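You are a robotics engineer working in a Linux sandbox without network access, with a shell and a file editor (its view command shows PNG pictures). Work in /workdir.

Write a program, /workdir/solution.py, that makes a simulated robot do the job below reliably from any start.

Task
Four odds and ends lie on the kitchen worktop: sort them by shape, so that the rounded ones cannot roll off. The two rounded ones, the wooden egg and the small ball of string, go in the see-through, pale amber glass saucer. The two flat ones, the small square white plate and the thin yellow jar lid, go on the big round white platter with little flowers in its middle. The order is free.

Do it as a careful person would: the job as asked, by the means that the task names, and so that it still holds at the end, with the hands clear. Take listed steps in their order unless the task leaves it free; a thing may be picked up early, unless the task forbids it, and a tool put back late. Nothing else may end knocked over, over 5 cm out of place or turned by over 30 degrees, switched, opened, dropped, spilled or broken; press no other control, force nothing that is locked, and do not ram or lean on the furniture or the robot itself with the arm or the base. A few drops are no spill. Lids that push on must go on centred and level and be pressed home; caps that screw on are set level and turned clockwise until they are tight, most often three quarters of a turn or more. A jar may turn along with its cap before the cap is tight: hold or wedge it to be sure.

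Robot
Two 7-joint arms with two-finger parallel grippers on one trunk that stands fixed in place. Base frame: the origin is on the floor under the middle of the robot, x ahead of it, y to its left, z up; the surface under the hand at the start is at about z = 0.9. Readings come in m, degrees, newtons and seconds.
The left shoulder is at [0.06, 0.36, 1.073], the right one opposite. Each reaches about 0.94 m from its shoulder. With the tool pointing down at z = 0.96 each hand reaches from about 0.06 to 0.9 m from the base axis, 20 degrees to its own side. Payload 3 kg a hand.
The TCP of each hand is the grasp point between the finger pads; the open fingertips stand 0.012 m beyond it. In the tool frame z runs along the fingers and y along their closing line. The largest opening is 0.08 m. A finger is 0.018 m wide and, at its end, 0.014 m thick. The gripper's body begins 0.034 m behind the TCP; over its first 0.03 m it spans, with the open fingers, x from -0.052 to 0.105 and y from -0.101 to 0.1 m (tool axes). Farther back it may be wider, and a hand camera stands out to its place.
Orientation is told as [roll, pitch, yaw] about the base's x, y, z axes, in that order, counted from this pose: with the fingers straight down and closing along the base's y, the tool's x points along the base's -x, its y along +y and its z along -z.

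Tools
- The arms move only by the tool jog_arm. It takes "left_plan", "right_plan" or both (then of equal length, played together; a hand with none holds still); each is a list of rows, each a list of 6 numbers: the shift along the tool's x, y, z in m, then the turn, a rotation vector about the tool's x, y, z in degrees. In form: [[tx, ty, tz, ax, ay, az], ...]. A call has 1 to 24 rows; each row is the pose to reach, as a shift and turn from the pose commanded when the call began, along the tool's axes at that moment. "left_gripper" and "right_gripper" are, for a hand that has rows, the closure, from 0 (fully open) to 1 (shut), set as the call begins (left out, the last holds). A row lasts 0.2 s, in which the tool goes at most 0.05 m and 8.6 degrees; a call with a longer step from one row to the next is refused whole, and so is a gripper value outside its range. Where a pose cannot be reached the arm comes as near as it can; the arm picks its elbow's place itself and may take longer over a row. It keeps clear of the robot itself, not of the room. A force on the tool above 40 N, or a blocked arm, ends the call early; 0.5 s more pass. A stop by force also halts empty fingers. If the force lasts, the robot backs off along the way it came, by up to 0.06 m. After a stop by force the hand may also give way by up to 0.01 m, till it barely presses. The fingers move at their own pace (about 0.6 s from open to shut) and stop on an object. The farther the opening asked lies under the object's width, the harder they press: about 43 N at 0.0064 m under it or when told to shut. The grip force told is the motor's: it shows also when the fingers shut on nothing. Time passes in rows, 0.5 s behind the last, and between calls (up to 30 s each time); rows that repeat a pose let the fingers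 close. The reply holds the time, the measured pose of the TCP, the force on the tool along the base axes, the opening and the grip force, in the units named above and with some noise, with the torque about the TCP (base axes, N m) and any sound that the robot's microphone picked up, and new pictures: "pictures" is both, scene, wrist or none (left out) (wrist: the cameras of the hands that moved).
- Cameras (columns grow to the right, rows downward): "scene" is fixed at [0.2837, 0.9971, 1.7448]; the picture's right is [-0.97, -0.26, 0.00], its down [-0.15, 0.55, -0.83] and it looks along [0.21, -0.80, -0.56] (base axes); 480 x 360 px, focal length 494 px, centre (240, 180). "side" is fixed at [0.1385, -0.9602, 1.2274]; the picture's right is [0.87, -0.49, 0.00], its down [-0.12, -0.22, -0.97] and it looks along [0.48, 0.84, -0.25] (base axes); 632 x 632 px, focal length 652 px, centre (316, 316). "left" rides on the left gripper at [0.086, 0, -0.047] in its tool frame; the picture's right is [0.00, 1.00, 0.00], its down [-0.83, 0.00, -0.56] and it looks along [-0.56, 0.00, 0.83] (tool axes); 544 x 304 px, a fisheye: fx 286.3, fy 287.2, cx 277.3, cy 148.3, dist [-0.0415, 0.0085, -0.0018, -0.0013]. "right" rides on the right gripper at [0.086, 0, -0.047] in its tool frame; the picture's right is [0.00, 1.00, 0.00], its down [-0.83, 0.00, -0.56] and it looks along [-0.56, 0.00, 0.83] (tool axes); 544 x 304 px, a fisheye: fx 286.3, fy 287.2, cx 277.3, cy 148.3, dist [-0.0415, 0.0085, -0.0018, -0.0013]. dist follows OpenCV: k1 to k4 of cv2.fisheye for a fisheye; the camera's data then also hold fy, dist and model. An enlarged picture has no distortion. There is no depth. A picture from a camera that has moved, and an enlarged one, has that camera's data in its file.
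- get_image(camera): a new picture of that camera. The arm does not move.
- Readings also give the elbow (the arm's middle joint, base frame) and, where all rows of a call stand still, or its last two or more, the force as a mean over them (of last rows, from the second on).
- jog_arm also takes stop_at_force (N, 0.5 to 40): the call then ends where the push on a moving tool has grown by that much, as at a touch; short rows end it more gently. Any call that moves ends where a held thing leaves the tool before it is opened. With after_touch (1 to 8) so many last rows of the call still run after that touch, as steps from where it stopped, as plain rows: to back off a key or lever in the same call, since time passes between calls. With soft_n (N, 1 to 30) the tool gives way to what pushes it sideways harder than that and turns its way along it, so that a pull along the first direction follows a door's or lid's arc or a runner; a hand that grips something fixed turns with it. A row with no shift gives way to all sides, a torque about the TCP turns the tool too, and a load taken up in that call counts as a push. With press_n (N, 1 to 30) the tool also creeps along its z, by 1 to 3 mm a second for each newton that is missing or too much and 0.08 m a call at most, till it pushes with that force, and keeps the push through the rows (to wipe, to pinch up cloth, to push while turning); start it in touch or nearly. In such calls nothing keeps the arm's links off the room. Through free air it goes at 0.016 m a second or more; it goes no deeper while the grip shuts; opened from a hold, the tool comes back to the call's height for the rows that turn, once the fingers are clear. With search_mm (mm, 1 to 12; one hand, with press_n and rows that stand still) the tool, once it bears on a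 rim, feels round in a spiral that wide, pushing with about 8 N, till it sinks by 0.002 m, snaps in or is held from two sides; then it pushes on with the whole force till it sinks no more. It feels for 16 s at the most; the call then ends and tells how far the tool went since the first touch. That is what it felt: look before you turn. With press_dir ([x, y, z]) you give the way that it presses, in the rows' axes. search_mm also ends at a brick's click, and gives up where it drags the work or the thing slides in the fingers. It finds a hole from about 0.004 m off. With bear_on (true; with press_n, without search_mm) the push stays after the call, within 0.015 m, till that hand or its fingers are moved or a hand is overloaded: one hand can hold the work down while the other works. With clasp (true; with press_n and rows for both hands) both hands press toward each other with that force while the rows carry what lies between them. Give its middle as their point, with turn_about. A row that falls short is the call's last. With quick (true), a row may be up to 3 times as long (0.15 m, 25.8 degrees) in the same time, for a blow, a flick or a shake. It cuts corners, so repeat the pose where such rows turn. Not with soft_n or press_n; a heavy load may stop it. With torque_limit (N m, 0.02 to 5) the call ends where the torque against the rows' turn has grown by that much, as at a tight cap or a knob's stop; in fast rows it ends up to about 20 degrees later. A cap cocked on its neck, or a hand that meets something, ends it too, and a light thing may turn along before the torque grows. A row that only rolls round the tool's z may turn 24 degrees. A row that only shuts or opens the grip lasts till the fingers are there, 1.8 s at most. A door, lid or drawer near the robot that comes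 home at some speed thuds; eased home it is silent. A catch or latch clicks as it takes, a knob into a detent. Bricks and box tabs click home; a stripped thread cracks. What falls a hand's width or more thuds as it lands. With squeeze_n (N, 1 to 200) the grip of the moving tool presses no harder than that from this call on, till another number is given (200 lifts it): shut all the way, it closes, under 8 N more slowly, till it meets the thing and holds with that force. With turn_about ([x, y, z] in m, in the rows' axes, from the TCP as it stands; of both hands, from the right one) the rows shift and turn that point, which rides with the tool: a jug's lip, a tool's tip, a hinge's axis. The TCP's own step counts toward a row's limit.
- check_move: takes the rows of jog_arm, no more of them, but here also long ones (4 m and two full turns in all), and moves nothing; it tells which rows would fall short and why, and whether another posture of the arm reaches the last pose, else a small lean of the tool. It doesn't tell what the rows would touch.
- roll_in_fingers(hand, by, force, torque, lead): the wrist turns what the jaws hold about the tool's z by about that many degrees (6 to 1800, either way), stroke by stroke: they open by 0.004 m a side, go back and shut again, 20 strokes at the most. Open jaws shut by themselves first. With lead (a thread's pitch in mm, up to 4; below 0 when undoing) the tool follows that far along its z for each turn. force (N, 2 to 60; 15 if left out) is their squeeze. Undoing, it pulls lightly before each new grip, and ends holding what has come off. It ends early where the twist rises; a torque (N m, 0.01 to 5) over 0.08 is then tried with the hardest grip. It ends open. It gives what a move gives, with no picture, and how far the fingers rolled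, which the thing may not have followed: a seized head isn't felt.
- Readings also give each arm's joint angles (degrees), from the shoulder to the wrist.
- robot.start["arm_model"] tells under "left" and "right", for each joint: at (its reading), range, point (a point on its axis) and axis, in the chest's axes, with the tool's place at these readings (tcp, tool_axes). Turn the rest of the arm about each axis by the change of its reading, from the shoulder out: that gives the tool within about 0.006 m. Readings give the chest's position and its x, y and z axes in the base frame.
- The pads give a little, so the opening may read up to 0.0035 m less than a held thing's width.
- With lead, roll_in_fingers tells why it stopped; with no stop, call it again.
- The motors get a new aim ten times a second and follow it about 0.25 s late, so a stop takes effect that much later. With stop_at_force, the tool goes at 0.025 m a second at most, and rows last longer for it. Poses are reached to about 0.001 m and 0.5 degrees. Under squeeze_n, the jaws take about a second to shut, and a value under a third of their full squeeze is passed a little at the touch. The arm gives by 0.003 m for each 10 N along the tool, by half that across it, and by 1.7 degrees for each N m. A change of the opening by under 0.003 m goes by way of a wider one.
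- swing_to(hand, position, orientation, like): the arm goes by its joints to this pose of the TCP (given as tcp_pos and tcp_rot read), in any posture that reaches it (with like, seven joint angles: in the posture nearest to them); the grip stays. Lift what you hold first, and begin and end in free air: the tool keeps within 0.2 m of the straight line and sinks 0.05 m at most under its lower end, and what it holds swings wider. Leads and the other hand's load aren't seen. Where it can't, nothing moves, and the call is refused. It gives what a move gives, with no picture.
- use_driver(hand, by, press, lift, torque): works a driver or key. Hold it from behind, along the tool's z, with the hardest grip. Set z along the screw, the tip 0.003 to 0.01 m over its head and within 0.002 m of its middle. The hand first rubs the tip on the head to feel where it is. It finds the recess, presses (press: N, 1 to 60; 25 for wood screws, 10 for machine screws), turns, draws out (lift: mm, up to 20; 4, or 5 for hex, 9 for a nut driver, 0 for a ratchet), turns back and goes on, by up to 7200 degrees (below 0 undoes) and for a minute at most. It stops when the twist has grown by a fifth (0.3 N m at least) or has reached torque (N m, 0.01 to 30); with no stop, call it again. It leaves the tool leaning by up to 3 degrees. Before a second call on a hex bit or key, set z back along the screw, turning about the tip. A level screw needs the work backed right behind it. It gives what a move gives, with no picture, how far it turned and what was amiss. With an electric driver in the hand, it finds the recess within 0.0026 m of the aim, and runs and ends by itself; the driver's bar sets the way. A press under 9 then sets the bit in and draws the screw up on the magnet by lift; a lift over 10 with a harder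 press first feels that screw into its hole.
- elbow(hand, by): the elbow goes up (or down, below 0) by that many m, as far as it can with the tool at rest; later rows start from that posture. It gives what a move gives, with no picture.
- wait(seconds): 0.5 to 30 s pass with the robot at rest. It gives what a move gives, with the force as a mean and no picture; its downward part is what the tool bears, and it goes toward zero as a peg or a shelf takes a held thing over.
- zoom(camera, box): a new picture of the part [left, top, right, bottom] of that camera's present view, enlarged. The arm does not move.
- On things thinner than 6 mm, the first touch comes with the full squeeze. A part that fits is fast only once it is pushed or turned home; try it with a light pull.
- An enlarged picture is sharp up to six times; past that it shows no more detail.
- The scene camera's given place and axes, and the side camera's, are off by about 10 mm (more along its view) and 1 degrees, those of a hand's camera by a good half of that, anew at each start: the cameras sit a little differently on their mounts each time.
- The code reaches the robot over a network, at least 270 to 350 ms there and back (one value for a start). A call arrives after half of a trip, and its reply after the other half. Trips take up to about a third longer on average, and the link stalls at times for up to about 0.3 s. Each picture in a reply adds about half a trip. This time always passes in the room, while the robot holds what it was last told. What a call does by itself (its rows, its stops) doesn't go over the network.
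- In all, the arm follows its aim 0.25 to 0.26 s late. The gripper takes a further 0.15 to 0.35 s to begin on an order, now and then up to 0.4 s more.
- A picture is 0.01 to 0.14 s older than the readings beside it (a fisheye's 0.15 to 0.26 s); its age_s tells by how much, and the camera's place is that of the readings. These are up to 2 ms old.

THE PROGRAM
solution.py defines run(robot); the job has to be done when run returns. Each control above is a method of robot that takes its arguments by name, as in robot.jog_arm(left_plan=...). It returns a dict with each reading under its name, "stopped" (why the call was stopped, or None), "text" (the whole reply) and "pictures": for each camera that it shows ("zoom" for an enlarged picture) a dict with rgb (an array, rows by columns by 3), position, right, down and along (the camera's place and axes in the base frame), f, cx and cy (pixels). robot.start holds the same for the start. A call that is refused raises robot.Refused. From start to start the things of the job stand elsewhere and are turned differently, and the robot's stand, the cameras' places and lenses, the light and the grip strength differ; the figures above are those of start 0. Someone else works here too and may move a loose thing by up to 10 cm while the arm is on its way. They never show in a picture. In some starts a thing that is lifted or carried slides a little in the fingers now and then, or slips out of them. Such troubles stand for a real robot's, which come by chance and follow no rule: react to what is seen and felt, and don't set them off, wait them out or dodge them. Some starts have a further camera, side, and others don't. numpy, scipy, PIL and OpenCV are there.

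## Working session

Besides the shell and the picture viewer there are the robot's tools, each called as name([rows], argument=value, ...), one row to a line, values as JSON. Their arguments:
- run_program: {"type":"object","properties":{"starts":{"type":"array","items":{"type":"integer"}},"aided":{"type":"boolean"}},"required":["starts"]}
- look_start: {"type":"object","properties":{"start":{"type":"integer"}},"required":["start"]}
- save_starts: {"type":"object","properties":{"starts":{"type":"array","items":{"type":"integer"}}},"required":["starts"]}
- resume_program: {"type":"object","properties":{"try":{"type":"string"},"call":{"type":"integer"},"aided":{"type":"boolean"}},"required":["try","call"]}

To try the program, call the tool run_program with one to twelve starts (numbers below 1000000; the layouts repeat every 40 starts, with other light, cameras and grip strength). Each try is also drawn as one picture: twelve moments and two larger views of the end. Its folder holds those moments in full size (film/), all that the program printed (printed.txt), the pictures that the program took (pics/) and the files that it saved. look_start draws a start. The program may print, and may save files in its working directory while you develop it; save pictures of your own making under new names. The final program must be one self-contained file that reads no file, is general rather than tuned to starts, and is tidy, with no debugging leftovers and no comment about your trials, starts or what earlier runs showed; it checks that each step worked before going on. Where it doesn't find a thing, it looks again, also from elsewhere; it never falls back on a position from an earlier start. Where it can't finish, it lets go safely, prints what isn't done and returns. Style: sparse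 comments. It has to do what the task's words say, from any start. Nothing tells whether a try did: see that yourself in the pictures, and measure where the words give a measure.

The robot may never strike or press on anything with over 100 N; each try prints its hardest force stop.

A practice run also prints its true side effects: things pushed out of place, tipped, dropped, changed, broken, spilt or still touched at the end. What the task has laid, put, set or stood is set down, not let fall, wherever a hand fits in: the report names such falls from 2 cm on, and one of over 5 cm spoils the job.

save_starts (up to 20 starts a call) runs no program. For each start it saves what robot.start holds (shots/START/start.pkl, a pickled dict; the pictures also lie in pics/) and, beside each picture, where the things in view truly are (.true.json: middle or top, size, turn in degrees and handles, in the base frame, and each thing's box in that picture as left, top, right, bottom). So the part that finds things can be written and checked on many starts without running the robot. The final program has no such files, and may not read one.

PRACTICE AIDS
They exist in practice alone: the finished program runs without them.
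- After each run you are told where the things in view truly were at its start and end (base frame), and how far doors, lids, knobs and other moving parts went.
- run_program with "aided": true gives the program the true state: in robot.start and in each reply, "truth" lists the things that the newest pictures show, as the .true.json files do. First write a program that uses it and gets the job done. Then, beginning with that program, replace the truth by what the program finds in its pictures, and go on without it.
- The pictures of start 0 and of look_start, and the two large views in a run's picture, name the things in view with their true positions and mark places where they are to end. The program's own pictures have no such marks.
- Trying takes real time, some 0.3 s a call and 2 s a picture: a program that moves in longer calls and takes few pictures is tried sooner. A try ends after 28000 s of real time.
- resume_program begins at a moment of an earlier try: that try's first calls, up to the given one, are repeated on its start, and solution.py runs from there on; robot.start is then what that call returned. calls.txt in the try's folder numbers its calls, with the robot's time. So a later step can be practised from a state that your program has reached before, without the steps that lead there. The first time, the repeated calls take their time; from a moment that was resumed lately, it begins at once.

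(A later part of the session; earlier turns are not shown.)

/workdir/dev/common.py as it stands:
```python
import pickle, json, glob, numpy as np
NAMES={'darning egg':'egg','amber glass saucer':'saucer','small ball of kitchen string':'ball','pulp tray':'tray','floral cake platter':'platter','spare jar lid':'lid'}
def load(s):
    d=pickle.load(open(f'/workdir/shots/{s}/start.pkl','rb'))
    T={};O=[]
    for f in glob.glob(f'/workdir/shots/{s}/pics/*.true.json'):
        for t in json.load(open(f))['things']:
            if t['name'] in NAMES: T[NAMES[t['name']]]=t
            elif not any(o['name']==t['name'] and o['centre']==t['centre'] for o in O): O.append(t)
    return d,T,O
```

View /workdir/view/m8.png

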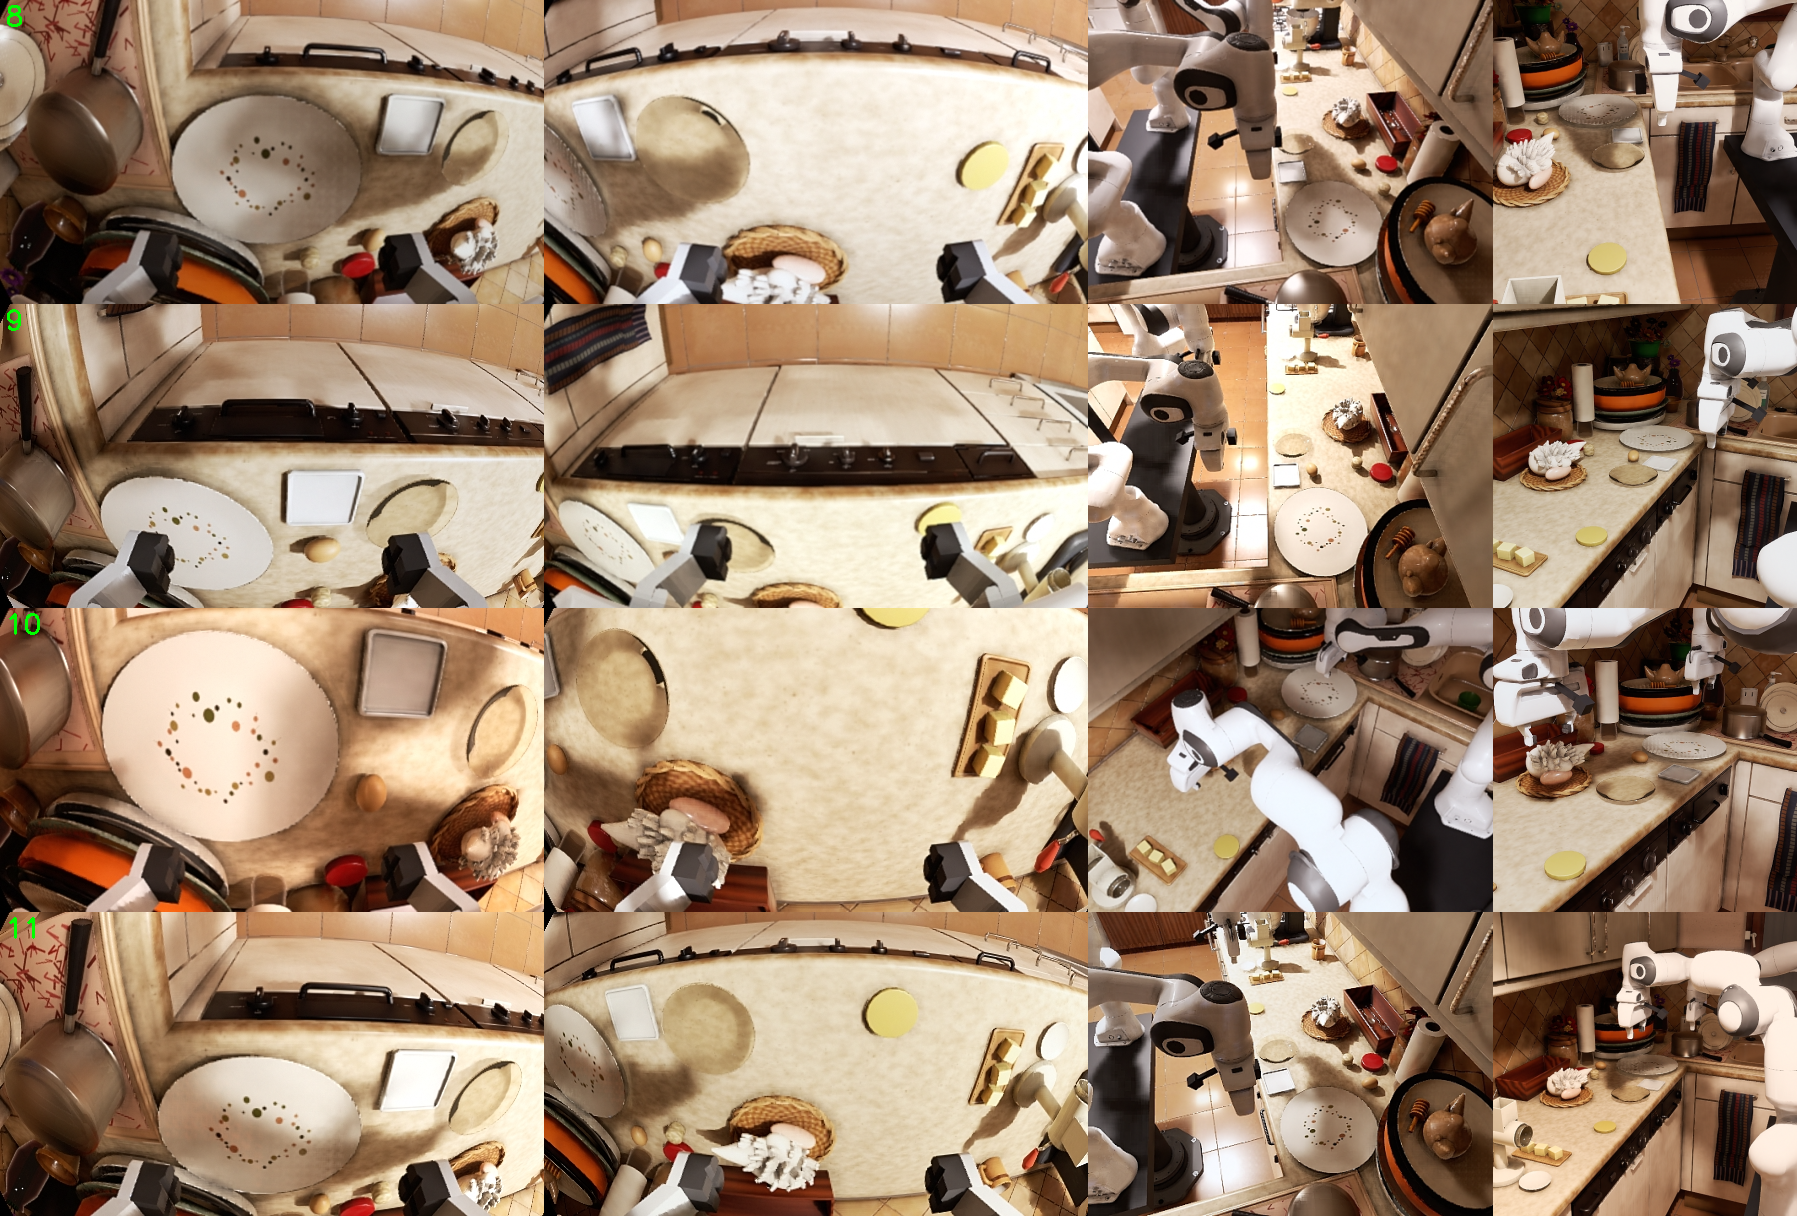

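View /workdir/view/m36.png

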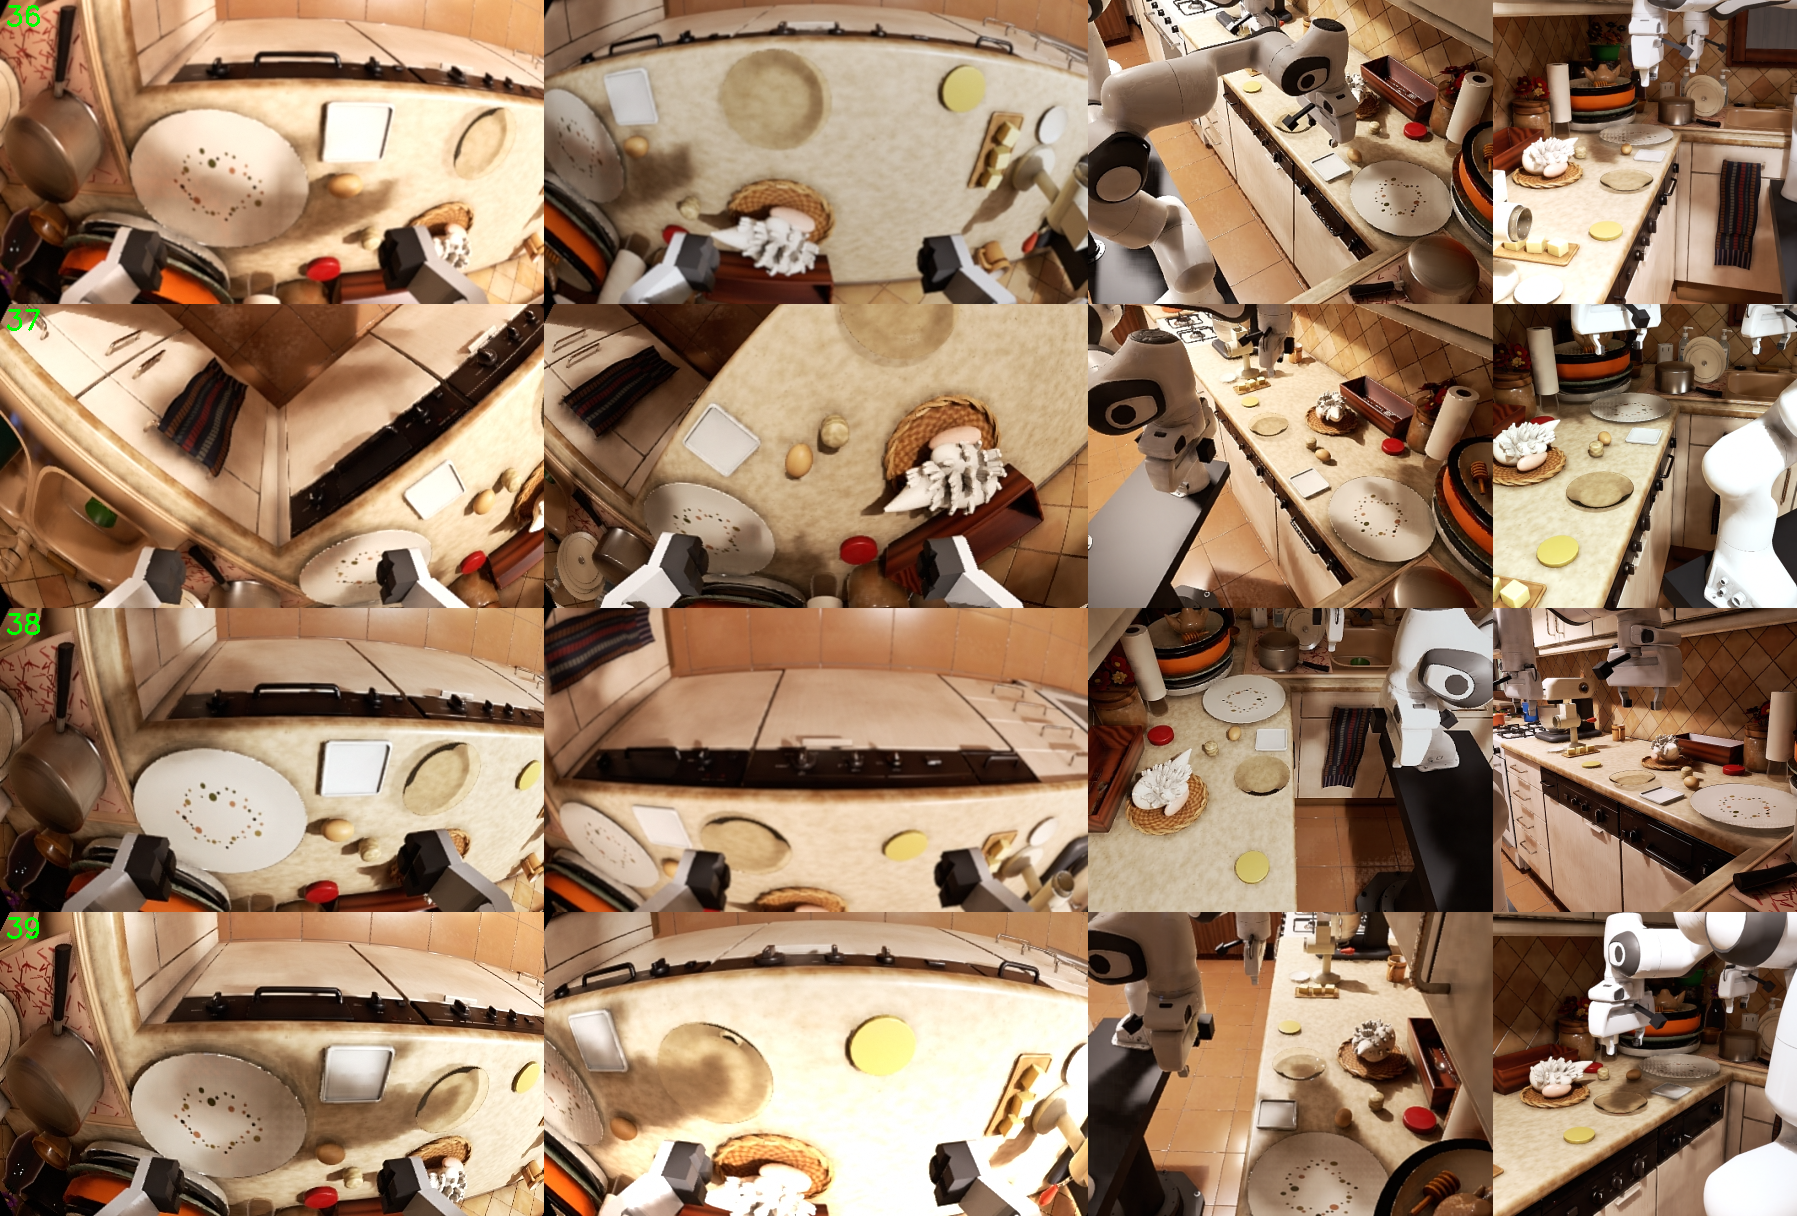

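```bash
cd /workdir; cat >> dev/common.py <<'E'
import cv2
def kitchen(T):
    "rotation a and shift t with base = R(a) @ kitchen + t"
    a=np.radians((T['platter']['yaw']+180+180)%360-180)
    R=np.array([[np.cos(a),-np.sin(a)],[np.sin(a),np.cos(a)]])
    t=np.array(T['platter']['centre'][:2])-R@[0.703,-0.428]
    return a,R,t
def project(p,X):
    d=np.asarray(X)-p['position']
    x,y,z=d@p['right'],d@p['down'],d@p['along']
    if p.get('model')=='fisheye':
        r=np.hypot(x,y)+1e-12; th=np.arctan2(r,z); k=p['dist']
        s=th*(1+k[0]*th**2+k[1]*th**4+k[2]*th**6+k[3]*th**8)/r
        s=np.where(th<1.3,s,1e4)
        return np.stack([p['cx']+p['f']*x*s,p['cy']+p['fy']*y*s],-1)
    z=np.where(z>0,z,1e-6)
    return np.stack([p['cx']+p['f']*x/z,p['cy']+p.get('fy',p['f'])*y/z],-1)
def top(p,z,xr,yr,res,R=np.eye(2),t=np.zeros(2)):
    xs=np.arange(xr[1],xr[0],-res); ys=np.arange(yr[1],yr[0],-res)
    X,Y=np.meshgrid(xs,ys,indexing='ij')
    P=np.stack([X,Y],-1)@R.T+t
    uv=project(p,np.dstack([P,np.full(X.shape,z)])).astype(np.float32)
    return cv2.remap(p['rgb'],uv[...,0],uv[...,1],cv2.INTER_LINEAR)
E
python3 -c "
import sys; sys.path.insert(0,'dev')
from common import *
d,T,O=load(3)
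xr=(0.4,1.2);yr=(-0.85,0.75);res=0.001
A=top(d['pictures']['right'],0.9,xr,yr,res); 
d2,T2,_=load(14)
B=top(d2['pictures']['left'],0.9,xr,yr,res)
d3,T3,_=load(14)
A=top(d3['pictures']['right'],0.9,xr,yr,res)
im=A.copy(); im[:,:800]=B[:,:800]
col=dict(egg=(255,128,0),ball=(0,255,0),lid=(255,255,0),tray=(0,0,255),saucer=(255,0,255))
for s in range(40):
    d,T,O=load(s); a,R,t=kitchen(T)
    for k,c in col.items():
        q=R.T@(np.array(T[k]['centre'][:2])-t)
        cv2.circle(im,(int((yr[1]-q[1])/res),int((xr[1]-q[0])/res)),4,c,-1)
    b=R.T@(-t)
    sh={'L':np.array([0.06,0.36]),'R':np.array([0.06,-0.36])}
    print(s,round(np.degrees(a)),b.round(3),' '.join(f\"{k}:{np.linalg.norm(np.array(T[k]['centre'][:2])-sh['L']):.2f}/{np.linalg.norm(np.array(T[k]['centre'][:2])-sh['R']):.2f}\" for k in T))
for x in np.arange(0.4,1.2,0.1): cv2.putText(im,f'{x:.1f}',(2,int((xr[1]-x)/res)),0,0.5,(0,255,255),1)
for y in np.arange(-0.8,0.75,0.1): cv2.putText(im,f'|{y:.1f}',(int((yr[1]-y)/res),790),0,0.5,(0,255,255),1)
cv2.imwrite('view/map.png',im[...,::-1])
"
```

```text
0 0 [0. 0.] egg:0.91/0.74 saucer:0.67/0.64 ball:1.09/0.85 tray:0.79/0.56 platter:1.02/0.65 lid:0.52/0.84
1 45 [-0.001 -0.   ] egg:0.39/0.80 saucer:0.34/0.89 ball:0.65/1.02 tray:0.52/0.82 platter:0.76/0.92 lid:0.38/1.03
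2 0 [0. 0.] egg:0.91/0.73 saucer:0.68/0.67 ball:1.07/0.84 tray:0.81/0.60 platter:1.02/0.65 lid:0.63/0.89
3 0 [0. 0.] egg:0.90/0.72 saucer:0.68/0.62 ball:0.95/0.79 tray:0.79/0.56 platter:1.02/0.65 lid:0.60/0.81
4 0 [0. 0.] egg:0.89/0.69 saucer:0.66/0.66 ball:0.97/0.79 tray:0.80/0.58 platter:1.02/0.65 lid:0.59/0.88
5 0 [-0.05  0.05] egg:0.92/0.71 saucer:0.73/0.68 ball:1.05/0.87 tray:0.86/0.60 platter:1.09/0.70 lid:0.65/0.76
6 0 [0. 0.] egg:0.86/0.66 saucer:0.68/0.64 ball:1.09/0.83 tray:0.79/0.56 platter:1.02/0.65 lid:0.56/0.71
7 0 [0. 0.] egg:0.87/0.68 saucer:0.67/0.64 ball:0.92/0.76 tray:0.79/0.56 platter:1.02/0.65 lid:0.59/0.83
8 0 [0. 0.] egg:0.98/0.80 saucer:0.71/0.65 ball:1.09/0.84 tray:0.79/0.56 platter:1.02/0.65 lid:0.60/0.91
9 0 [0.   0.05] egg:0.88/0.65 saucer:0.74/0.62 ball:1.00/0.82 tray:0.82/0.55 platter:1.06/0.65 lid:0.53/0.79
10 0 [0. 0.] egg:0.91/0.71 saucer:0.71/0.69 ball:1.00/0.89 tray:0.79/0.56 platter:1.02/0.65 lid:0.52/0.83
11 0 [-0.05  0.05] egg:1.15/0.89 saucer:0.78/0.67 ball:1.05/0.86 tray:0.86/0.60 platter:1.09/0.70 lid:0.63/0.80
12 0 [0. 0.] egg:0.88/0.66 saucer:0.66/0.64 ball:0.99/0.83 tray:0.79/0.56 platter:1.02/0.65 lid:0.62/0.76
13 0 [0. 0.] egg:0.87/0.66 saucer:0.69/0.62 ball:0.98/0.82 tray:0.79/0.56 platter:1.02/0.65 lid:0.67/0.90
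14 0 [0. 0.] egg:0.84/0.66 saucer:0.65/0.68 ball:0.92/0.80 tray:0.77/0.55 platter:1.02/0.65 lid:0.70/0.93
15 0 [0. 0.] egg:0.87/0.66 saucer:0.71/0.65 ball:0.99/0.82 tray:0.79/0.56 platter:1.02/0.65 lid:0.56/0.75
16 0 [0. 0.] egg:0.89/0.71 saucer:0.70/0.63 ball:1.09/0.85 tray:0.79/0.56 platter:1.02/0.65 lid:0.57/0.85
17 0 [0.   0.05] egg:0.91/0.68 saucer:0.67/0.69 ball:0.95/0.79 tray:0.82/0.55 platter:1.06/0.65 lid:0.67/0.89
18 0 [0.   0.05] egg:0.88/0.65 saucer:0.74/0.62 ball:0.93/0.75 tray:0.82/0.55 platter:1.06/0.65 lid:0.71/0.74
19 0 [-0.05  0.05] egg:0.97/0.73 saucer:0.78/0.67 ball:0.96/0.80 tray:0.86/0.60 platter:1.09/0.70 lid:0.68/0.74
20 0 [0. 0.] egg:0.88/0.64 saucer:0.71/0.65 ball:0.94/0.75 tray:0.79/0.56 platter:1.02/0.65 lid:0.51/0.82
21 0 [0. 0.] egg:0.87/0.65 saucer:0.72/0.68 ball:0.90/0.74 tray:0.79/0.56 platter:1.02/0.65 lid:0.56/0.82
22 0 [0. 0.] egg:1.08/0.85 saucer:0.71/0.65 ball:0.92/0.73 tray:0.77/0.53 platter:1.02/0.65 lid:0.68/0.78
23 0 [-0.05  0.  ] egg:0.92/0.73 saucer:0.71/0.68 ball:1.03/0.86 tray:0.82/0.61 platter:1.05/0.70 lid:0.70/0.86
24 45 [ 0.   -0.05] egg:0.52/0.86 saucer:0.31/0.92 ball:0.57/0.95 tray:0.42/0.90 platter:0.72/0.92 lid:0.38/1.07
25 0 [0. 0.] egg:0.85/0.67 saucer:0.71/0.65 ball:0.89/0.76 tray:0.79/0.56 platter:1.02/0.65 lid:0.52/0.79
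26 0 [0. 0.] egg:0.90/0.70 saucer:0.71/0.65 ball:0.95/0.78 tray:0.78/0.55 platter:1.02/0.65 lid:0.57/0.68
27 0 [0.   0.05] egg:0.93/0.68 saucer:0.74/0.62 ball:1.02/0.81 tray:0.82/0.55 platter:1.06/0.65 lid:0.61/0.84
28 0 [-0.05  0.  ] egg:0.93/0.73 saucer:0.67/0.73 ball:0.80/0.71 tray:0.82/0.61 platter:1.05/0.70 lid:0.57/0.83
29 0 [0. 0.] egg:0.88/0.66 saucer:0.71/0.65 ball:0.98/0.82 tray:0.79/0.56 platter:1.02/0.65 lid:0.63/0.77
30 0 [0. 0.] egg:0.86/0.65 saucer:0.71/0.65 ball:0.95/0.80 tray:0.79/0.56 platter:1.02/0.65 lid:0.61/0.89
31 0 [0. 0.] egg:0.87/0.67 saucer:0.72/0.67 ball:0.96/0.80 tray:0.79/0.56 platter:1.02/0.65 lid:0.57/0.87
32 0 [-0.05  0.  ] egg:0.94/0.76 saucer:0.69/0.76 ball:1.00/0.89 tray:0.83/0.62 platter:1.05/0.70 lid:0.58/0.88
33 0 [0.   0.05] egg:0.89/0.65 saucer:0.66/0.64 ball:1.03/0.80 tray:0.82/0.55 platter:1.06/0.65 lid:0.71/0.85
34 0 [-0.05  0.05] egg:0.94/0.70 saucer:0.78/0.67 ball:1.01/0.80 tray:0.86/0.60 platter:1.09/0.70 lid:0.60/0.76
35 0 [-0.05  0.  ] egg:0.94/0.82 saucer:0.75/0.69 ball:1.02/0.84 tray:0.82/0.61 platter:1.05/0.70 lid:0.57/0.86
36 0 [0. 0.] egg:0.86/0.64 saucer:0.64/0.69 ball:0.92/0.80 tray:0.79/0.56 platter:1.02/0.65 lid:0.53/0.87
37 45 [ 0.   -0.05] egg:0.51/0.94 saucer:0.33/0.96 ball:0.47/0.96 tray:0.48/0.82 platter:0.72/0.92 lid:0.38/1.09
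38 0 [0.   0.05] egg:0.91/0.66 saucer:0.72/0.62 ball:0.91/0.74 tray:0.82/0.55 platter:1.06/0.65 lid:0.60/0.78
39 0 [0. 0.] egg:0.92/0.72 saucer:0.70/0.68 ball:0.96/0.82 tray:0.79/0.56 platter:1.02/0.65 lid:0.58/0.78
```

View /workdir/view/map.png

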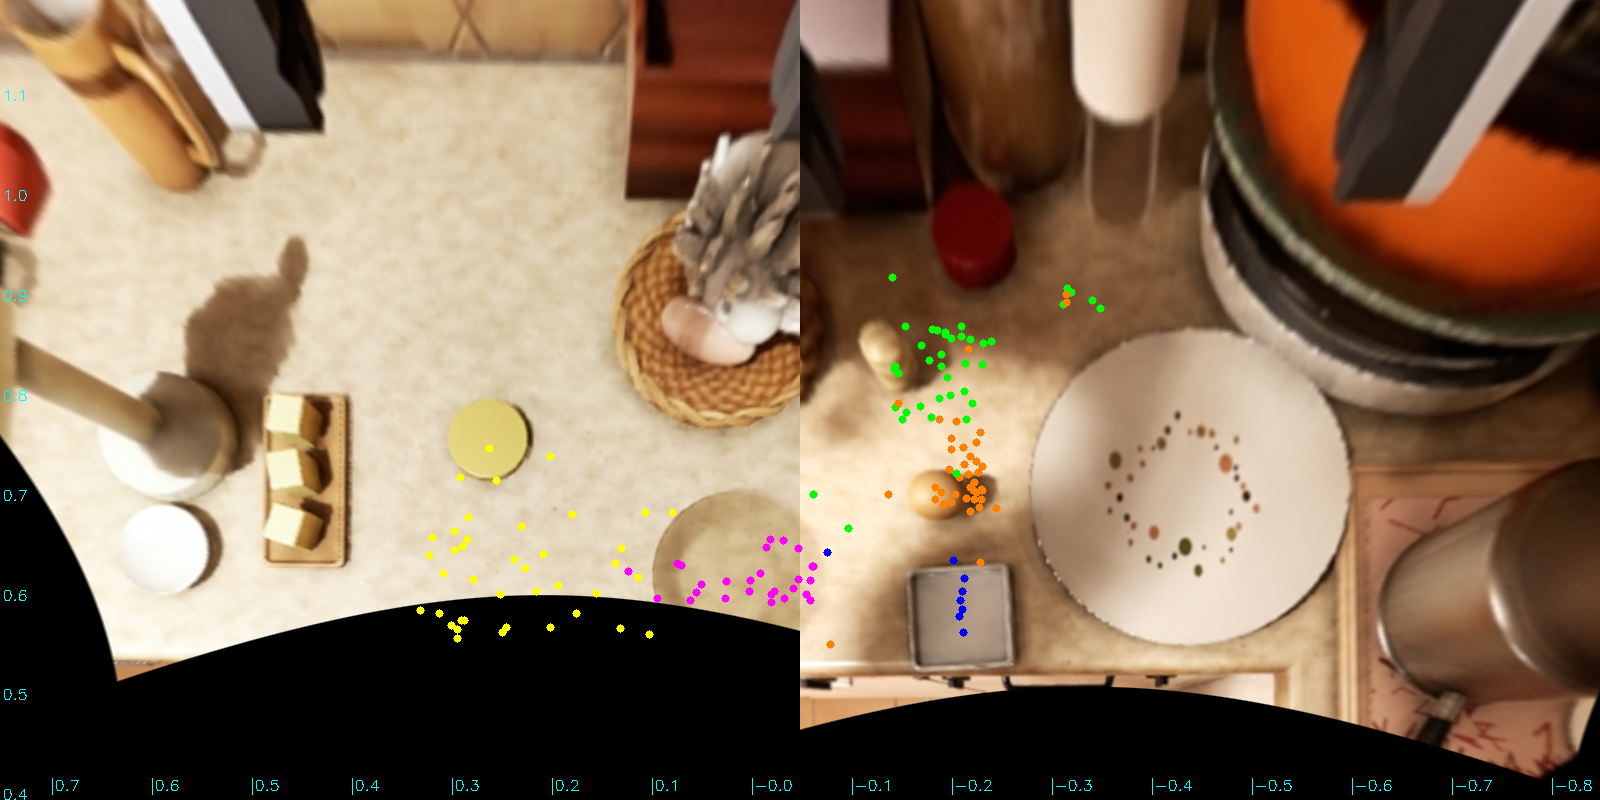

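```bash
cd /workdir; cat > dev/xlib.py <<'E'
import numpy as np, cv2, pickle, time
from scipy.spatial.transform import Rotation as Rot
R0=np.diag([-1.,1,-1])
def pose(r,h):
    return np.array(r[h+'_tcp_pos']),Rot.from_euler('xyz',r[h+'_tcp_rot'],degrees=True).as_matrix()@R0
def ori(yaw,tilt=0,az=0):
    ax=np.array([np.sin(np.radians(az)),-np.cos(np.radians(az)),0])
    return Rot.from_rotvec(ax*np.radians(tilt)).as_matrix()@Rot.from_euler('z',yaw,degrees=True).as_matrix()@R0
class X:
    def __init__(s,robot):
        s.robot=robot; s.r=robot.start; s.log=[]
    def rows(s,h,p,R,step=0.04,turn=8):
        p0,Q=pose(s.r,h)
        d=Q.T@(np.array(p)-p0); w=Rot.from_matrix(Q.T@R).as_rotvec(degrees=True)
        n=int(max(1,np.ceil(np.linalg.norm(d)/step),np.ceil(np.linalg.norm(w)/turn)))
        return [list(map(float,np.r_[d,w]*(i+1)/n)) for i in range(n)]
    def go(s,h,p,R,pic=None,step=0.04,turn=8,grip=None,**kw):
        while True:
            rows=s.rows(h,p,R,step,turn)
            last=len(rows)<=23
            a={h+'_plan':rows[:23]+([rows[-1]] if last and 'stop_at_force' not in kw else [])}
            if grip is not None: a[h+'_gripper']=grip
            if pic and last: a['pictures']=pic
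            s.r=s.robot.jog_arm(**a,**kw)
            if s.r['stopped']: print('STOP',s.r['stopped'])
            if last or s.r['stopped']: break
        if pic: s.log.append(s.r)
        return s.r
    def grip(s,h,g,n=4,pic=None,**kw):
        a={h+'_plan':[[0]*6]*n,h+'_gripper':g}
        if pic: a['pictures']=pic
        s.r=s.robot.jog_arm(**a,**kw)
        if pic: s.log.append(s.r)
        return s.r
    def show(s,h,tag=''):
        r=s.r; print(tag,r['t'],r[h+'_tcp_pos'],r[h+'_tcp_rot'],'F',r[h+'_contact_force'],'gap',r[h+'_finger_gap'],r[h+'_grasp_force'],'q',r[h+'_joint angles'],r[h+'_elbow'],r['stopped'])
    def zoom(s,c,box):
        r=s.robot.zoom(camera=c,box=[int(b) for b in box]); s.log.append(r); return r
    def save(s): pickle.dump(s.log,open('log.pkl','wb'))
def truth(r,name):
    t=r['truth']; t=t['things'] if isinstance(t,dict) and 'things' in t else t
    return [a for a in t if a['name']==name][0]
E
cat > dev/x1.py <<'E'
def run(robot):
    x=X(robot)
    print(robot.start['truth'])
    r=x.zoom('side',[280,0,500,220]); print(r.keys(), r['text'], {k:(v if k!='rgb' else v.shape) for k,v in r['pictures']['zoom'].items()})
    r=x.zoom('right',[60,200,220,304]); print({k:(v if k!='rgb' else v.shape) for k,v in r['pictures']['zoom'].items()})
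    r=x.zoom('right',[0,0,544,304]); print({k:(v if k!='rgb' else v.shape) for k,v in r['pictures']['zoom'].items()})
    r=robot.get_image(camera='right'); print(r.keys(), r['text'])
    for p,R in [((0.85,-0.3,0.95),ori(0)),((0.9,-0.3,0.95),ori(0)),((0.91,-0.317,0.95),ori(0,25))]:
        r=robot.check_move(right_plan=[x.rows('right',p,R)[-1]]); print(r)
    x.go('right',(0.6,-0.21,1.0),ori(0),'wrist'); print(x.r['text']); print(x.r['truth'])
    x.zoom('right',[170,50,390,270])
    x.zoom('side',[280,250,500,470])
    x.go('right',(0.6,-0.21,1.0),ori(90),'both'); x.show('right')
    x.zoom('side',[240,220,500,480])
    x.go('right',(0.6,-0.21,1.1),ori(135),'wrist'); x.show('right')
    x.go('right',(0.7,-0.21,1.1),ori(180,34),'both'); x.show('right')
    x.go('right',(0.8,-0.25,1.05),ori(180,34),'both'); x.show('right')
    x.go('right',(0.88,-0.3,1.0),ori(180,34),'both'); x.show('right')
    x.zoom('right',[170,50,390,270])
    x.go('left',(0.575,0.299,1.0),ori(0),'wrist'); x.show('left')
    x.go('left',(0.575,0.299,0.935),ori(0),'wrist'); x.show('left')
    x.zoom('left',[90,80,460,304])
    x.go('left',(0.575,0.299,1.0),ori(0),'wrist',grip=1); x.show('left')
    x.grip('left',1,pic='wrist')
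    x.grip('left',0.5,pic='wrist')
    x.save()
E
cat dev/xlib.py dev/x1.py > solution.py
```

```text
(no output)
```

run_program(starts=[0], aided=true)

```text
start 0: the program ran to its end; ended at 31 s after 23 calls; force stops 0; side effects: none; picture: runs/003_start0/film.png
truly, at the start (base frame, m): darning egg middle [0.78, -0.189, 0.92], turned 176.0 degrees; amber glass saucer middle [0.606, -0.021, 0.911], turned 14.0 degrees; small ball of kitchen string middle [0.911, -0.317, 0.921], turned -14.0 degrees; pulp tray middle [0.6, -0.21, 0.905], turned -180.0 degrees; floral cake platter middle [0.703, -0.428, 0.911], turned -180.0 degrees; spare jar lid middle [0.575, 0.299, 0.905], turned -11.0 degrees; upturned steel saucepan middle [0.52, -0.663, 0.962], turned 156.0 degrees; honey dipper middle [0.869, -0.555, 1.087], turned -140.0 degrees; cheese cube middle [0.66, 0.44, 0.919], turned 162.0 degrees; murex shell middle [0.858, 0.016, 0.963], turned -118.0 degrees; dishwasher programme dial middle [0.539, -0.429, 0.782], turned to 0.0 degrees (shut 0.0, open 210.0); cheese cube middle [0.71, 0.44, 0.919], turned -171.0 degrees; washing machine temperature dial middle [0.539, 0.139, 0.774], turned to -0.0 degrees (shut 0.0, open 210.0); washing machine spin dial middle [0.539, 0.214, 0.774], turned to -0.0 degrees (shut 0.0, open 90.0); small cheese board middle [0.71, 0.44, 0.904], turned -90.0 degrees; pottery dove middle [0.9, -0.62, 1.118], turned -138.0 degrees
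truly, at the end (base frame, m): darning egg middle [0.78, -0.189, 0.92], turned 176.0 degrees; amber glass saucer middle [0.606, -0.021, 0.911], turned 14.0 degrees; small ball of kitchen string middle [0.911, -0.317, 0.921], turned -14.0 degrees; pulp tray middle [0.6, -0.21, 0.905], turned -180.0 degrees; floral cake platter middle [0.703, -0.428, 0.911], turned -180.0 degrees; spare jar lid middle [0.575, 0.299, 0.905], turned -11.0 degrees; red jar lid middle [0.955, -0.225, 0.911], turned -180.0 degrees; small glass jar middle [0.998, -0.366, 0.936], turned -180.0 degrees; kitchen roll middle [0.998, -0.366, 1.082], turned 180.0 degrees; cheese cube middle [0.66, 0.44, 0.919], turned 162.0 degrees; stoneware pot middle [1.072, -0.268, 0.967], turned -180.0 degrees; red flower arrangement middle [1.068, -0.26, 1.096], turned 180.0 degrees; cheese cube middle [0.71, 0.44, 0.919], turned -171.0 degrees; small cheese board middle [0.71, 0.44, 0.904], turned -90.0 degrees; washing machine start button middle [0.544, 0.294, 0.772], slid to -0.0 (shut 0.0, open 0.004); washing machine spin dial middle [0.539, 0.214, 0.774], turned to -0.0 degrees (shut 0.0, open 90.0)
truly, parts that move: dishwasher programme dial turns from 0 (shut) to 210 (open) degrees: 0 at the start, 0 to 0 on the way, 0 at the end; washing machine temperature dial turns from 0 (shut) to 210 (open) degrees: -0 at the start, -0 to -0 on the way, -0 at the end; washing machine spin dial turns from 0 (shut) to 90 (open) degrees: -0 at the start, -0 to -0 on the way, -0 at the end; dishwasher load dial turns from 0 (shut) to 90 (open) degrees: 0 at the start, 0 to 0 on the way, 0 at the end; dishwasher start button slides from 0 (shut) to 4 (open) mm: -0 at the start, -0 to -0 on the way, -0 at the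 end; washing machine programme dial turns from 0 (shut) to 210 (open) degrees: -0 at the start, -0 to -0 on the way, -0 at the end; washing machine start button slides from 0 (shut) to 4 (open) mm: -0 at the start, -0 to -0 on the way, -0 at the end
429, 0.782], 'now': 0.0, 'shut_open': [0.0, 210.0]}, {'name': 'washing machine programme dial', 'centre': [0.539, 0.044, 0.772], 'handles': [[0.532, 0.044, 0.772]], 'moves': 'turns', 'axis': [1.0, 0.0, 0.0], 'pivot': [0.548, 0.044, 0.772], 'now': -0.0, 'shut_open': [0.0, 210.0]}, {'name': 'murex shell', 'centre': [0.858, 0.016, 0.963], 'size': [0.202, 0.11, 0.109], 'yaw': -118.0, 'tilt': 0, 'foot_top_z': [0.908, 1.017]}, {'name': 'red jar lid', 'centre': [0.955, -0.225, 0.911], 'size': [0.08, 0.08, 0.022], 'yaw': -180.0, 'tilt': 0, 'foot_top_z': [0.9, 0.922]}, {'name': 'wicker table mat', 'centre': [0.87, 0.035, 0.904], 'size': [0.204, 0.204, 0.008], 'yaw': -180.0, 'tilt': 0, 'foot_top_z': [0.9, 0.908]}, {'name': 'cheese cube', 'centre': [0.66, 0.44, 0.919], 'size': [0.034, 0.03, 0.028], 'yaw': 162.0, 'tilt': 0, 'foot_top_z': [0.905, 0.933]}, {'name': 'cheese cube', 'centre': [0.71, 0.44, 0.919], 'size': [0.034, 0.03, 0.028], 'yaw': -171.0, 'tilt': 0, 'foot_top_z': [0.905, 0.933]}, {'name': 'washing machine temperature dial', 'centre': [0.539, 0.139, 0.774], 'handles': [[0.532, 0.139, 0.774]], 'moves': 'turns', 'axis': [1.0, 0.0, 0.0], 'pivot': [0.548, 0.139, 0.774], 'now': -0.0, 'shut_open': [0.0, 210.0]}]
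 9.5 [0.6007, -0.2083, 1.0012] [0.1, 0.2, 89.9] F [-0.7, 0.0, -0.6] gap 0.0798 0.1 q [1.6, 7.0, 14.4, 120.7, -2.3, 52.7, -72.6] [0.1769, -0.3383, 1.3787] None
 12.5 [0.5998, -0.2112, 1.0991] [-0.2, 0.2, 135.1] F [-0.4, -0.1, -0.8] gap 0.0798 0.1 q [0.0, 0.8, 15.5, 113.5, -0.3, 65.5, -119.4] [0.1411, -0.339, 1.3867] None
 15.0 [0.7007, -0.2087, 1.1001] [-0.3, 34.0, 179.8] F [0.3, 0.7, -1.0] gap 0.0798 0.1 q [-1.0, 5.5, 14.4, 119.4, -21.5, 23.4, -149.5] [0.1691, -0.3406, 1.3809] None
 17.1 [0.7994, -0.248, 1.051] [0.1, 33.9, 179.9] F [0.7, 1.5, -0.2] gap 0.0798 0.0 q [-2.7, 23.8, 12.2, 101.5, -23.4, 23.0, -153.8] [0.2666, -0.3512, 1.3298] None
 19.1 [0.8795, -0.3027, 0.9979] [0.0, 33.9, -179.7] F [-0.3, -0.7, 1.4] gap 0.0798 0.0 q [-6.7, 41.0, 13.3, 82.4, -21.9, 24.6, -162.3] [0.3254, -0.3722, 1.2623] None
 22.2 [0.5752, 0.3001, 1.0013] [0.0, 0.0, 0.0] F [0.4, -0.7, -0.7] gap 0.08 0.1 q [8.2, -0.1, -1.6, 129.6, 0.0, 50.4, 6.6] [0.1416, 0.3504, 1.3891] None
 23.8 [0.5751, 0.2988, 0.9327] [0.0, 0.0, 0.0] F [-0.7, 0.1, -0.2] gap 0.08 0.1 q [8.2, 6.6, -1.4, 132.8, 0.3, 40.6, 6.6] [0.1793, 0.3449, 1.3755] None
 26.3 [0.5737, 0.2991, 1.0008] [0.0, -0.2, 0.0] F [0.4, 0.0, 0.0] gap 0.0 33.4 q [8.1, -0.4, -1.4, 130.1, 0.0, 50.0, 6.7] [0.1404, 0.3526, 1.3898] None
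```

```bash
cd /workdir; ls runs/003_start0 runs/003_start0/pics; cut -c1-700 runs/003_start0/printed.txt | sed -n 2,75p | grep -v "^left_\|^right_\|^chest"; cat runs/003_start0/calls.txt | cut -c1-150
```

```text
runs/003_start0:
calls.txt
film
film.png
log.pkl
pics
printed.txt
solution.py

runs/003_start0/pics:
000_left.json
000_left.png
000_right.json
000_right.png
000_scene.json
000_scene.png
000_side.json
000_side.png
001_zoom.json
001_zoom.png
002_zoom.json
002_zoom.png
003_zoom.json
003_zoom.png
004_right.json
004_right.png
008_right.json
008_right.png
010_zoom.json
010_zoom.png
011_zoom.json
011_zoom.png
012_right.json
012_right.png
012_scene.json
012_scene.png
013_zoom.json
013_zoom.png
014_right.json
014_right.png
015_right.json
015_right.png
015_scene.json
015_scene.png
016_right.json
016_right.png
016_scene.json
016_scene.png
017_right.json
017_right.png
017_scene.json
017_scene.png
018_zoom.json
018_zoom.png
019_left.json
019_left.png
020_left.json
020_left.png
021_zoom.json
021_zoom.png
023_left.json
023_left.png
024_left.json
024_left.png
025_left.json
025_left.png
dict_keys(['stopped', 'text', '2.87 times; it has an f, cx and cy of its own', 'truth', 'pictures']) 2.87 times; it has an f, cx and cy of its own {'position': array([ 0.1385, -0.9602,  1.2274]), 'right': array([ 0.8713, -0.4907,  0.    ]), 'down': array([-0.1218, -0.2163, -0.9687]), 'along': array([ 0.4754,  0.844 , -0.2482]), 'f': 1874.3, 'cx': 103.4, 'cy': 907.8, 'age_s': 0.121, 'rgb': (632, 632, 3)}
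{'position': array([ 0.4505, -0.3868,  1.2357]), 'right': array([ 1.4e-03,  1.0e+00, -5.0e-04]), 'down': array([ 0.8273, -0.0009,  0.5618]), 'along': array([ 0.5618, -0.0012, -0.8273]), 'f': 561.0, 'cx': 659.1, 'cy': -15.5, 'age_s': 0.233, 'rgb': (544, 544, 3)}
{'position': array([ 0.4505, -0.3868,  1.2357]), 'right': array([ 1.3e-03,  1.0e+00, -4.0e-04]), 'down': array([ 0.8274, -0.0009,  0.5617]), 'along': array([ 0.5617, -0.0012, -0.8274]), 'f': 126.8, 'cx': 271.8, 'cy': 271.8, 'age_s': 0.235, 'rgb': (544, 544, 3)}
dict_keys(['stopped', 'text', 'taken', 'truth', 'pictures']) taken
{'stopped': None, 'text': 'every row is in reach', 'every row is in reach': '', 'truth': [{'name': 'darning egg', 'centre': [0.78, -0.189, 0.92], 'size': [0.042, 0.06, 0.04], 'yaw': 176.0, 'tilt': 0, 'foot_top_z': [0.9, 0.94]}, {'name': 'amber glass saucer', 'centre': [0.606, -0.021, 0.911], 'size': [0.158, 0.154, 0.021], 'yaw': 14.0, 'tilt': 0, 'foot_top_z': [0.9, 0.921]}, {'name': 'small ball of kitchen string', 'centre': [0.911, -0.317, 0.921], 'size': [0.04, 0.04, 0.042], 'yaw': -14.0, 'tilt': 0, 'foot_top_z': [0.9, 0.942]}, {'name': 'pulp tray', 'centre': [0.6, -0.21, 0.905], 'size': [0.1, 0.1, 0.01], 'yaw': -180.0, 'tilt': 0, 'foot_top_z': [0.9, 0.91]}, {'name': 'floral cake platter', 
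{'stopped': None, 'text': 'right hand would fall short: row 1 (row 1: the arm is stretched; short by 0.05 m and 0.0 degrees; no clear posture reaches the last pose from here; it does with the tool turned by [0.0, -30.0, 0.0] degrees about the base axes)', 'right hand would fall short': 'row 1 (row 1: the arm is stretched; short by 0.05 m and 0.0 degrees; no clear posture reaches the last pose from here; it does with the tool turned by [0.0, -30.0, 0.0] degrees about the base axes)', 'truth': [{'name': 'darning egg', 'centre': [0.78, -0.189, 0.92], 'size': [0.042, 0.06, 0.04], 'yaw': 176.0, 'tilt': 0, 'foot_top_z': [0.9, 0.94]}, {'name': 'amber glass saucer', 'centre': [0.606, -0.021, 0.911],
{'stopped': None, 'text': 'every row is in reach', 'every row is in reach': '', 'truth': [{'name': 'darning egg', 'centre': [0.78, -0.189, 0.92], 'size': [0.042, 0.06, 0.04], 'yaw': 176.0, 'tilt': 0, 'foot_top_z': [0.9, 0.94]}, {'name': 'amber glass saucer', 'centre': [0.606, -0.021, 0.911], 'size': [0.158, 0.154, 0.021], 'yaw': 14.0, 'tilt': 0, 'foot_top_z': [0.9, 0.921]}, {'name': 'small ball of kitchen string', 'centre': [0.911, -0.317, 0.921], 'size': [0.04, 0.04, 0.042], 'yaw': -14.0, 'tilt': 0, 'foot_top_z': [0.9, 0.942]}, {'name': 'pulp tray', 'centre': [0.6, -0.21, 0.905], 'size': [0.1, 0.1, 0.01], 'yaw': -180.0, 'tilt': 0, 'foot_top_z': [0.9, 0.91]}, {'name': 'floral cake platter', 
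t: 5.0
right joints allow a turn about the tool's z of: [100.0, -220.0]
[{'name': 'darning egg', 'centre': [0.78, -0.189, 0.92], 'size': [0.042, 0.06, 0.04], 'yaw': 176.0, 'tilt': 0, 'foot_top_z': [0.9, 0.94]}, {'name': 'amber glass saucer', 'centre': [0.606, -0.021, 0.911], 'size': [0.158, 0.154, 0.021], 'yaw': 14.0, 'tilt': 0, 'foot_top_z': [0.9, 0.921]}, {'name': 'small ball of kitchen string', 'centre': [0.911, -0.317, 0.921], 'size': [0.04, 0.04, 0.042], 'yaw': -14.0, 'tilt': 0, 'foot_top_z': [0.9, 0.942]}, {'name': 'pulp tray', 'centre': [0.6, -0.21, 0.905], 'size': [0.1, 0.1, 0.01], 'yaw': -180.0, 'tilt': 0, 'foot_top_z': [0.9, 0.91]}, {'name': 'floral cake platter', 'centre': [0.703, -0.428, 0.911], 'size': [0.3, 0.292, 0.022], 'yaw': -180.0, 'tilt': 0, 
 9.5 [0.6007, -0.2083, 1.0012] [0.1, 0.2, 89.9] F [-0.7, 0.0, -0.6] gap 0.0798 0.1 q [1.6, 7.0, 14.4, 120.7, -2.3, 52.7, -72.6] [0.1769, -0.3383, 1.3787] None
 12.5 [0.5998, -0.2112, 1.0991] [-0.2, 0.2, 135.1] F [-0.4, -0.1, -0.8] gap 0.0798 0.1 q [0.0, 0.8, 15.5, 113.5, -0.3, 65.5, -119.4] [0.1411, -0.339, 1.3867] None
 15.0 [0.7007, -0.2087, 1.1001] [-0.3, 34.0, 179.8] F [0.3, 0.7, -1.0] gap 0.0798 0.1 q [-1.0, 5.5, 14.4, 119.4, -21.5, 23.4, -149.5] [0.1691, -0.3406, 1.3809] None
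 17.1 [0.7994, -0.248, 1.051] [0.1, 33.9, 179.9] F [0.7, 1.5, -0.2] gap 0.0798 0.0 q [-2.7, 23.8, 12.2, 101.5, -23.4, 23.0, -153.8] [0.2666, -0.3512, 1.3298] None
 19.1 [0.8795, -0.3027, 0.9979] [0.0, 33.9, -179.7] F [-0.3, -0.7, 1.4] gap 0.0798 0.0 q [-6.7, 41.0, 13.3, 82.4, -21.9, 24.6, -162.3] [0.3254, -0.3722, 1.2623] None
 22.2 [0.5752, 0.3001, 1.0013] [0.0, 0.0, 0.0] F [0.4, -0.7, -0.7] gap 0.08 0.1 q [8.2, -0.1, -1.6, 129.6, 0.0, 50.4, 6.6] [0.1416, 0.3504, 1.3891] None
 23.8 [0.5751, 0.2988, 0.9327] [0.0, 0.0, 0.0] F [-0.7, 0.1, -0.2] gap 0.08 0.1 q [8.2, 6.6, -1.4, 132.8, 0.3, 40.6, 6.6] [0.1793, 0.3449, 1.3755] None
 26.3 [0.5737, 0.2991, 1.0008] [0.0, -0.2, 0.0] F [0.4, 0.0, 0.0] gap 0.0 33.4 q [8.1, -0.4, -1.4, 130.1, 0.0, 50.0, 6.7] [0.1404, 0.3526, 1.3898] None
1 0.3 s zoom
2 0.7 s zoom
3 1.2 s zoom
4 1.6 s get_image
5 2.1 s check_move
6 2.4 s check_move
7 2.7 s check_move
8 5.0 s jog_arm
9 5.5 s zoom
10 5.9 s zoom
11 9.5 s jog_arm
12 10.1 s zoom
13 12.5 s jog_arm
14 15.0 s jog_arm
15 17.1 s jog_arm
16 19.1 s jog_arm
17 19.7 s zoom
18 22.2 s jog_arm
19 23.8 s jog_arm
20 24.2 s zoom
21 26.3 s jog_arm
22 28.0 s jog_arm
23 30.4 s jog_arm
```

```bash
cd /workdir; cat > dev/mont.py <<'E'
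import sys,cv2,numpy as np,glob,os
def mont(files,out,W=1800,H=None):
    rows=[];cur=[];w=0
    for f in files:
        im=cv2.imread(f) if isinstance(f,str) else f
        if H: im=cv2.resize(im,(int(im.shape[1]*H/im.shape[0]),H),interpolation=cv2.INTER_AREA)
        im=im.copy()
        if isinstance(f,str): cv2.putText(im,os.path.basename(f)[:-4],(3,14),0,0.5,(0,255,0),1)
        if w+im.shape[1]>W and cur: rows.append(cur);cur=[];w=0
        cur.append(im);w+=im.shape[1]
    rows.append(cur)
    R=[]
    for r in rows:
        h=max(i.shape[0] for i in r)
        R.append(np.hstack([np.pad(i,((0,h-i.shape[0]),(0,0),(0,0))) for i in r]))
    w=max(r.shape[1] for r in R)
    cv2.imwrite(out,np.vstack([np.pad(r,((0,0),(0,w-r.shape[1]),(0,0))) for r in R]))
if __name__=='__main__':
    mont(sys.argv[3:],sys.argv[1],H=int(sys.argv[2]) or None)
E
P=runs/003_start0/pics; python3 dev/mont.py view/a.png 544 $P/001_zoom.png $P/011_zoom.png $P/013_zoom.png $P/010_zoom.png $P/018_zoom.png $P/021_zoom.png;  python3 dev/mont.py view/b.png 0 $P/008_right.png $P/012_right.png $P/014_right.png $P/015_right.png $P/016_right.png $P/017_right.png $P/019_left.png $P/020_left.png $P/024_left.png $P/025_left.png $P/017_scene.png $P/012_scene.png
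```

```text
(no output)
```

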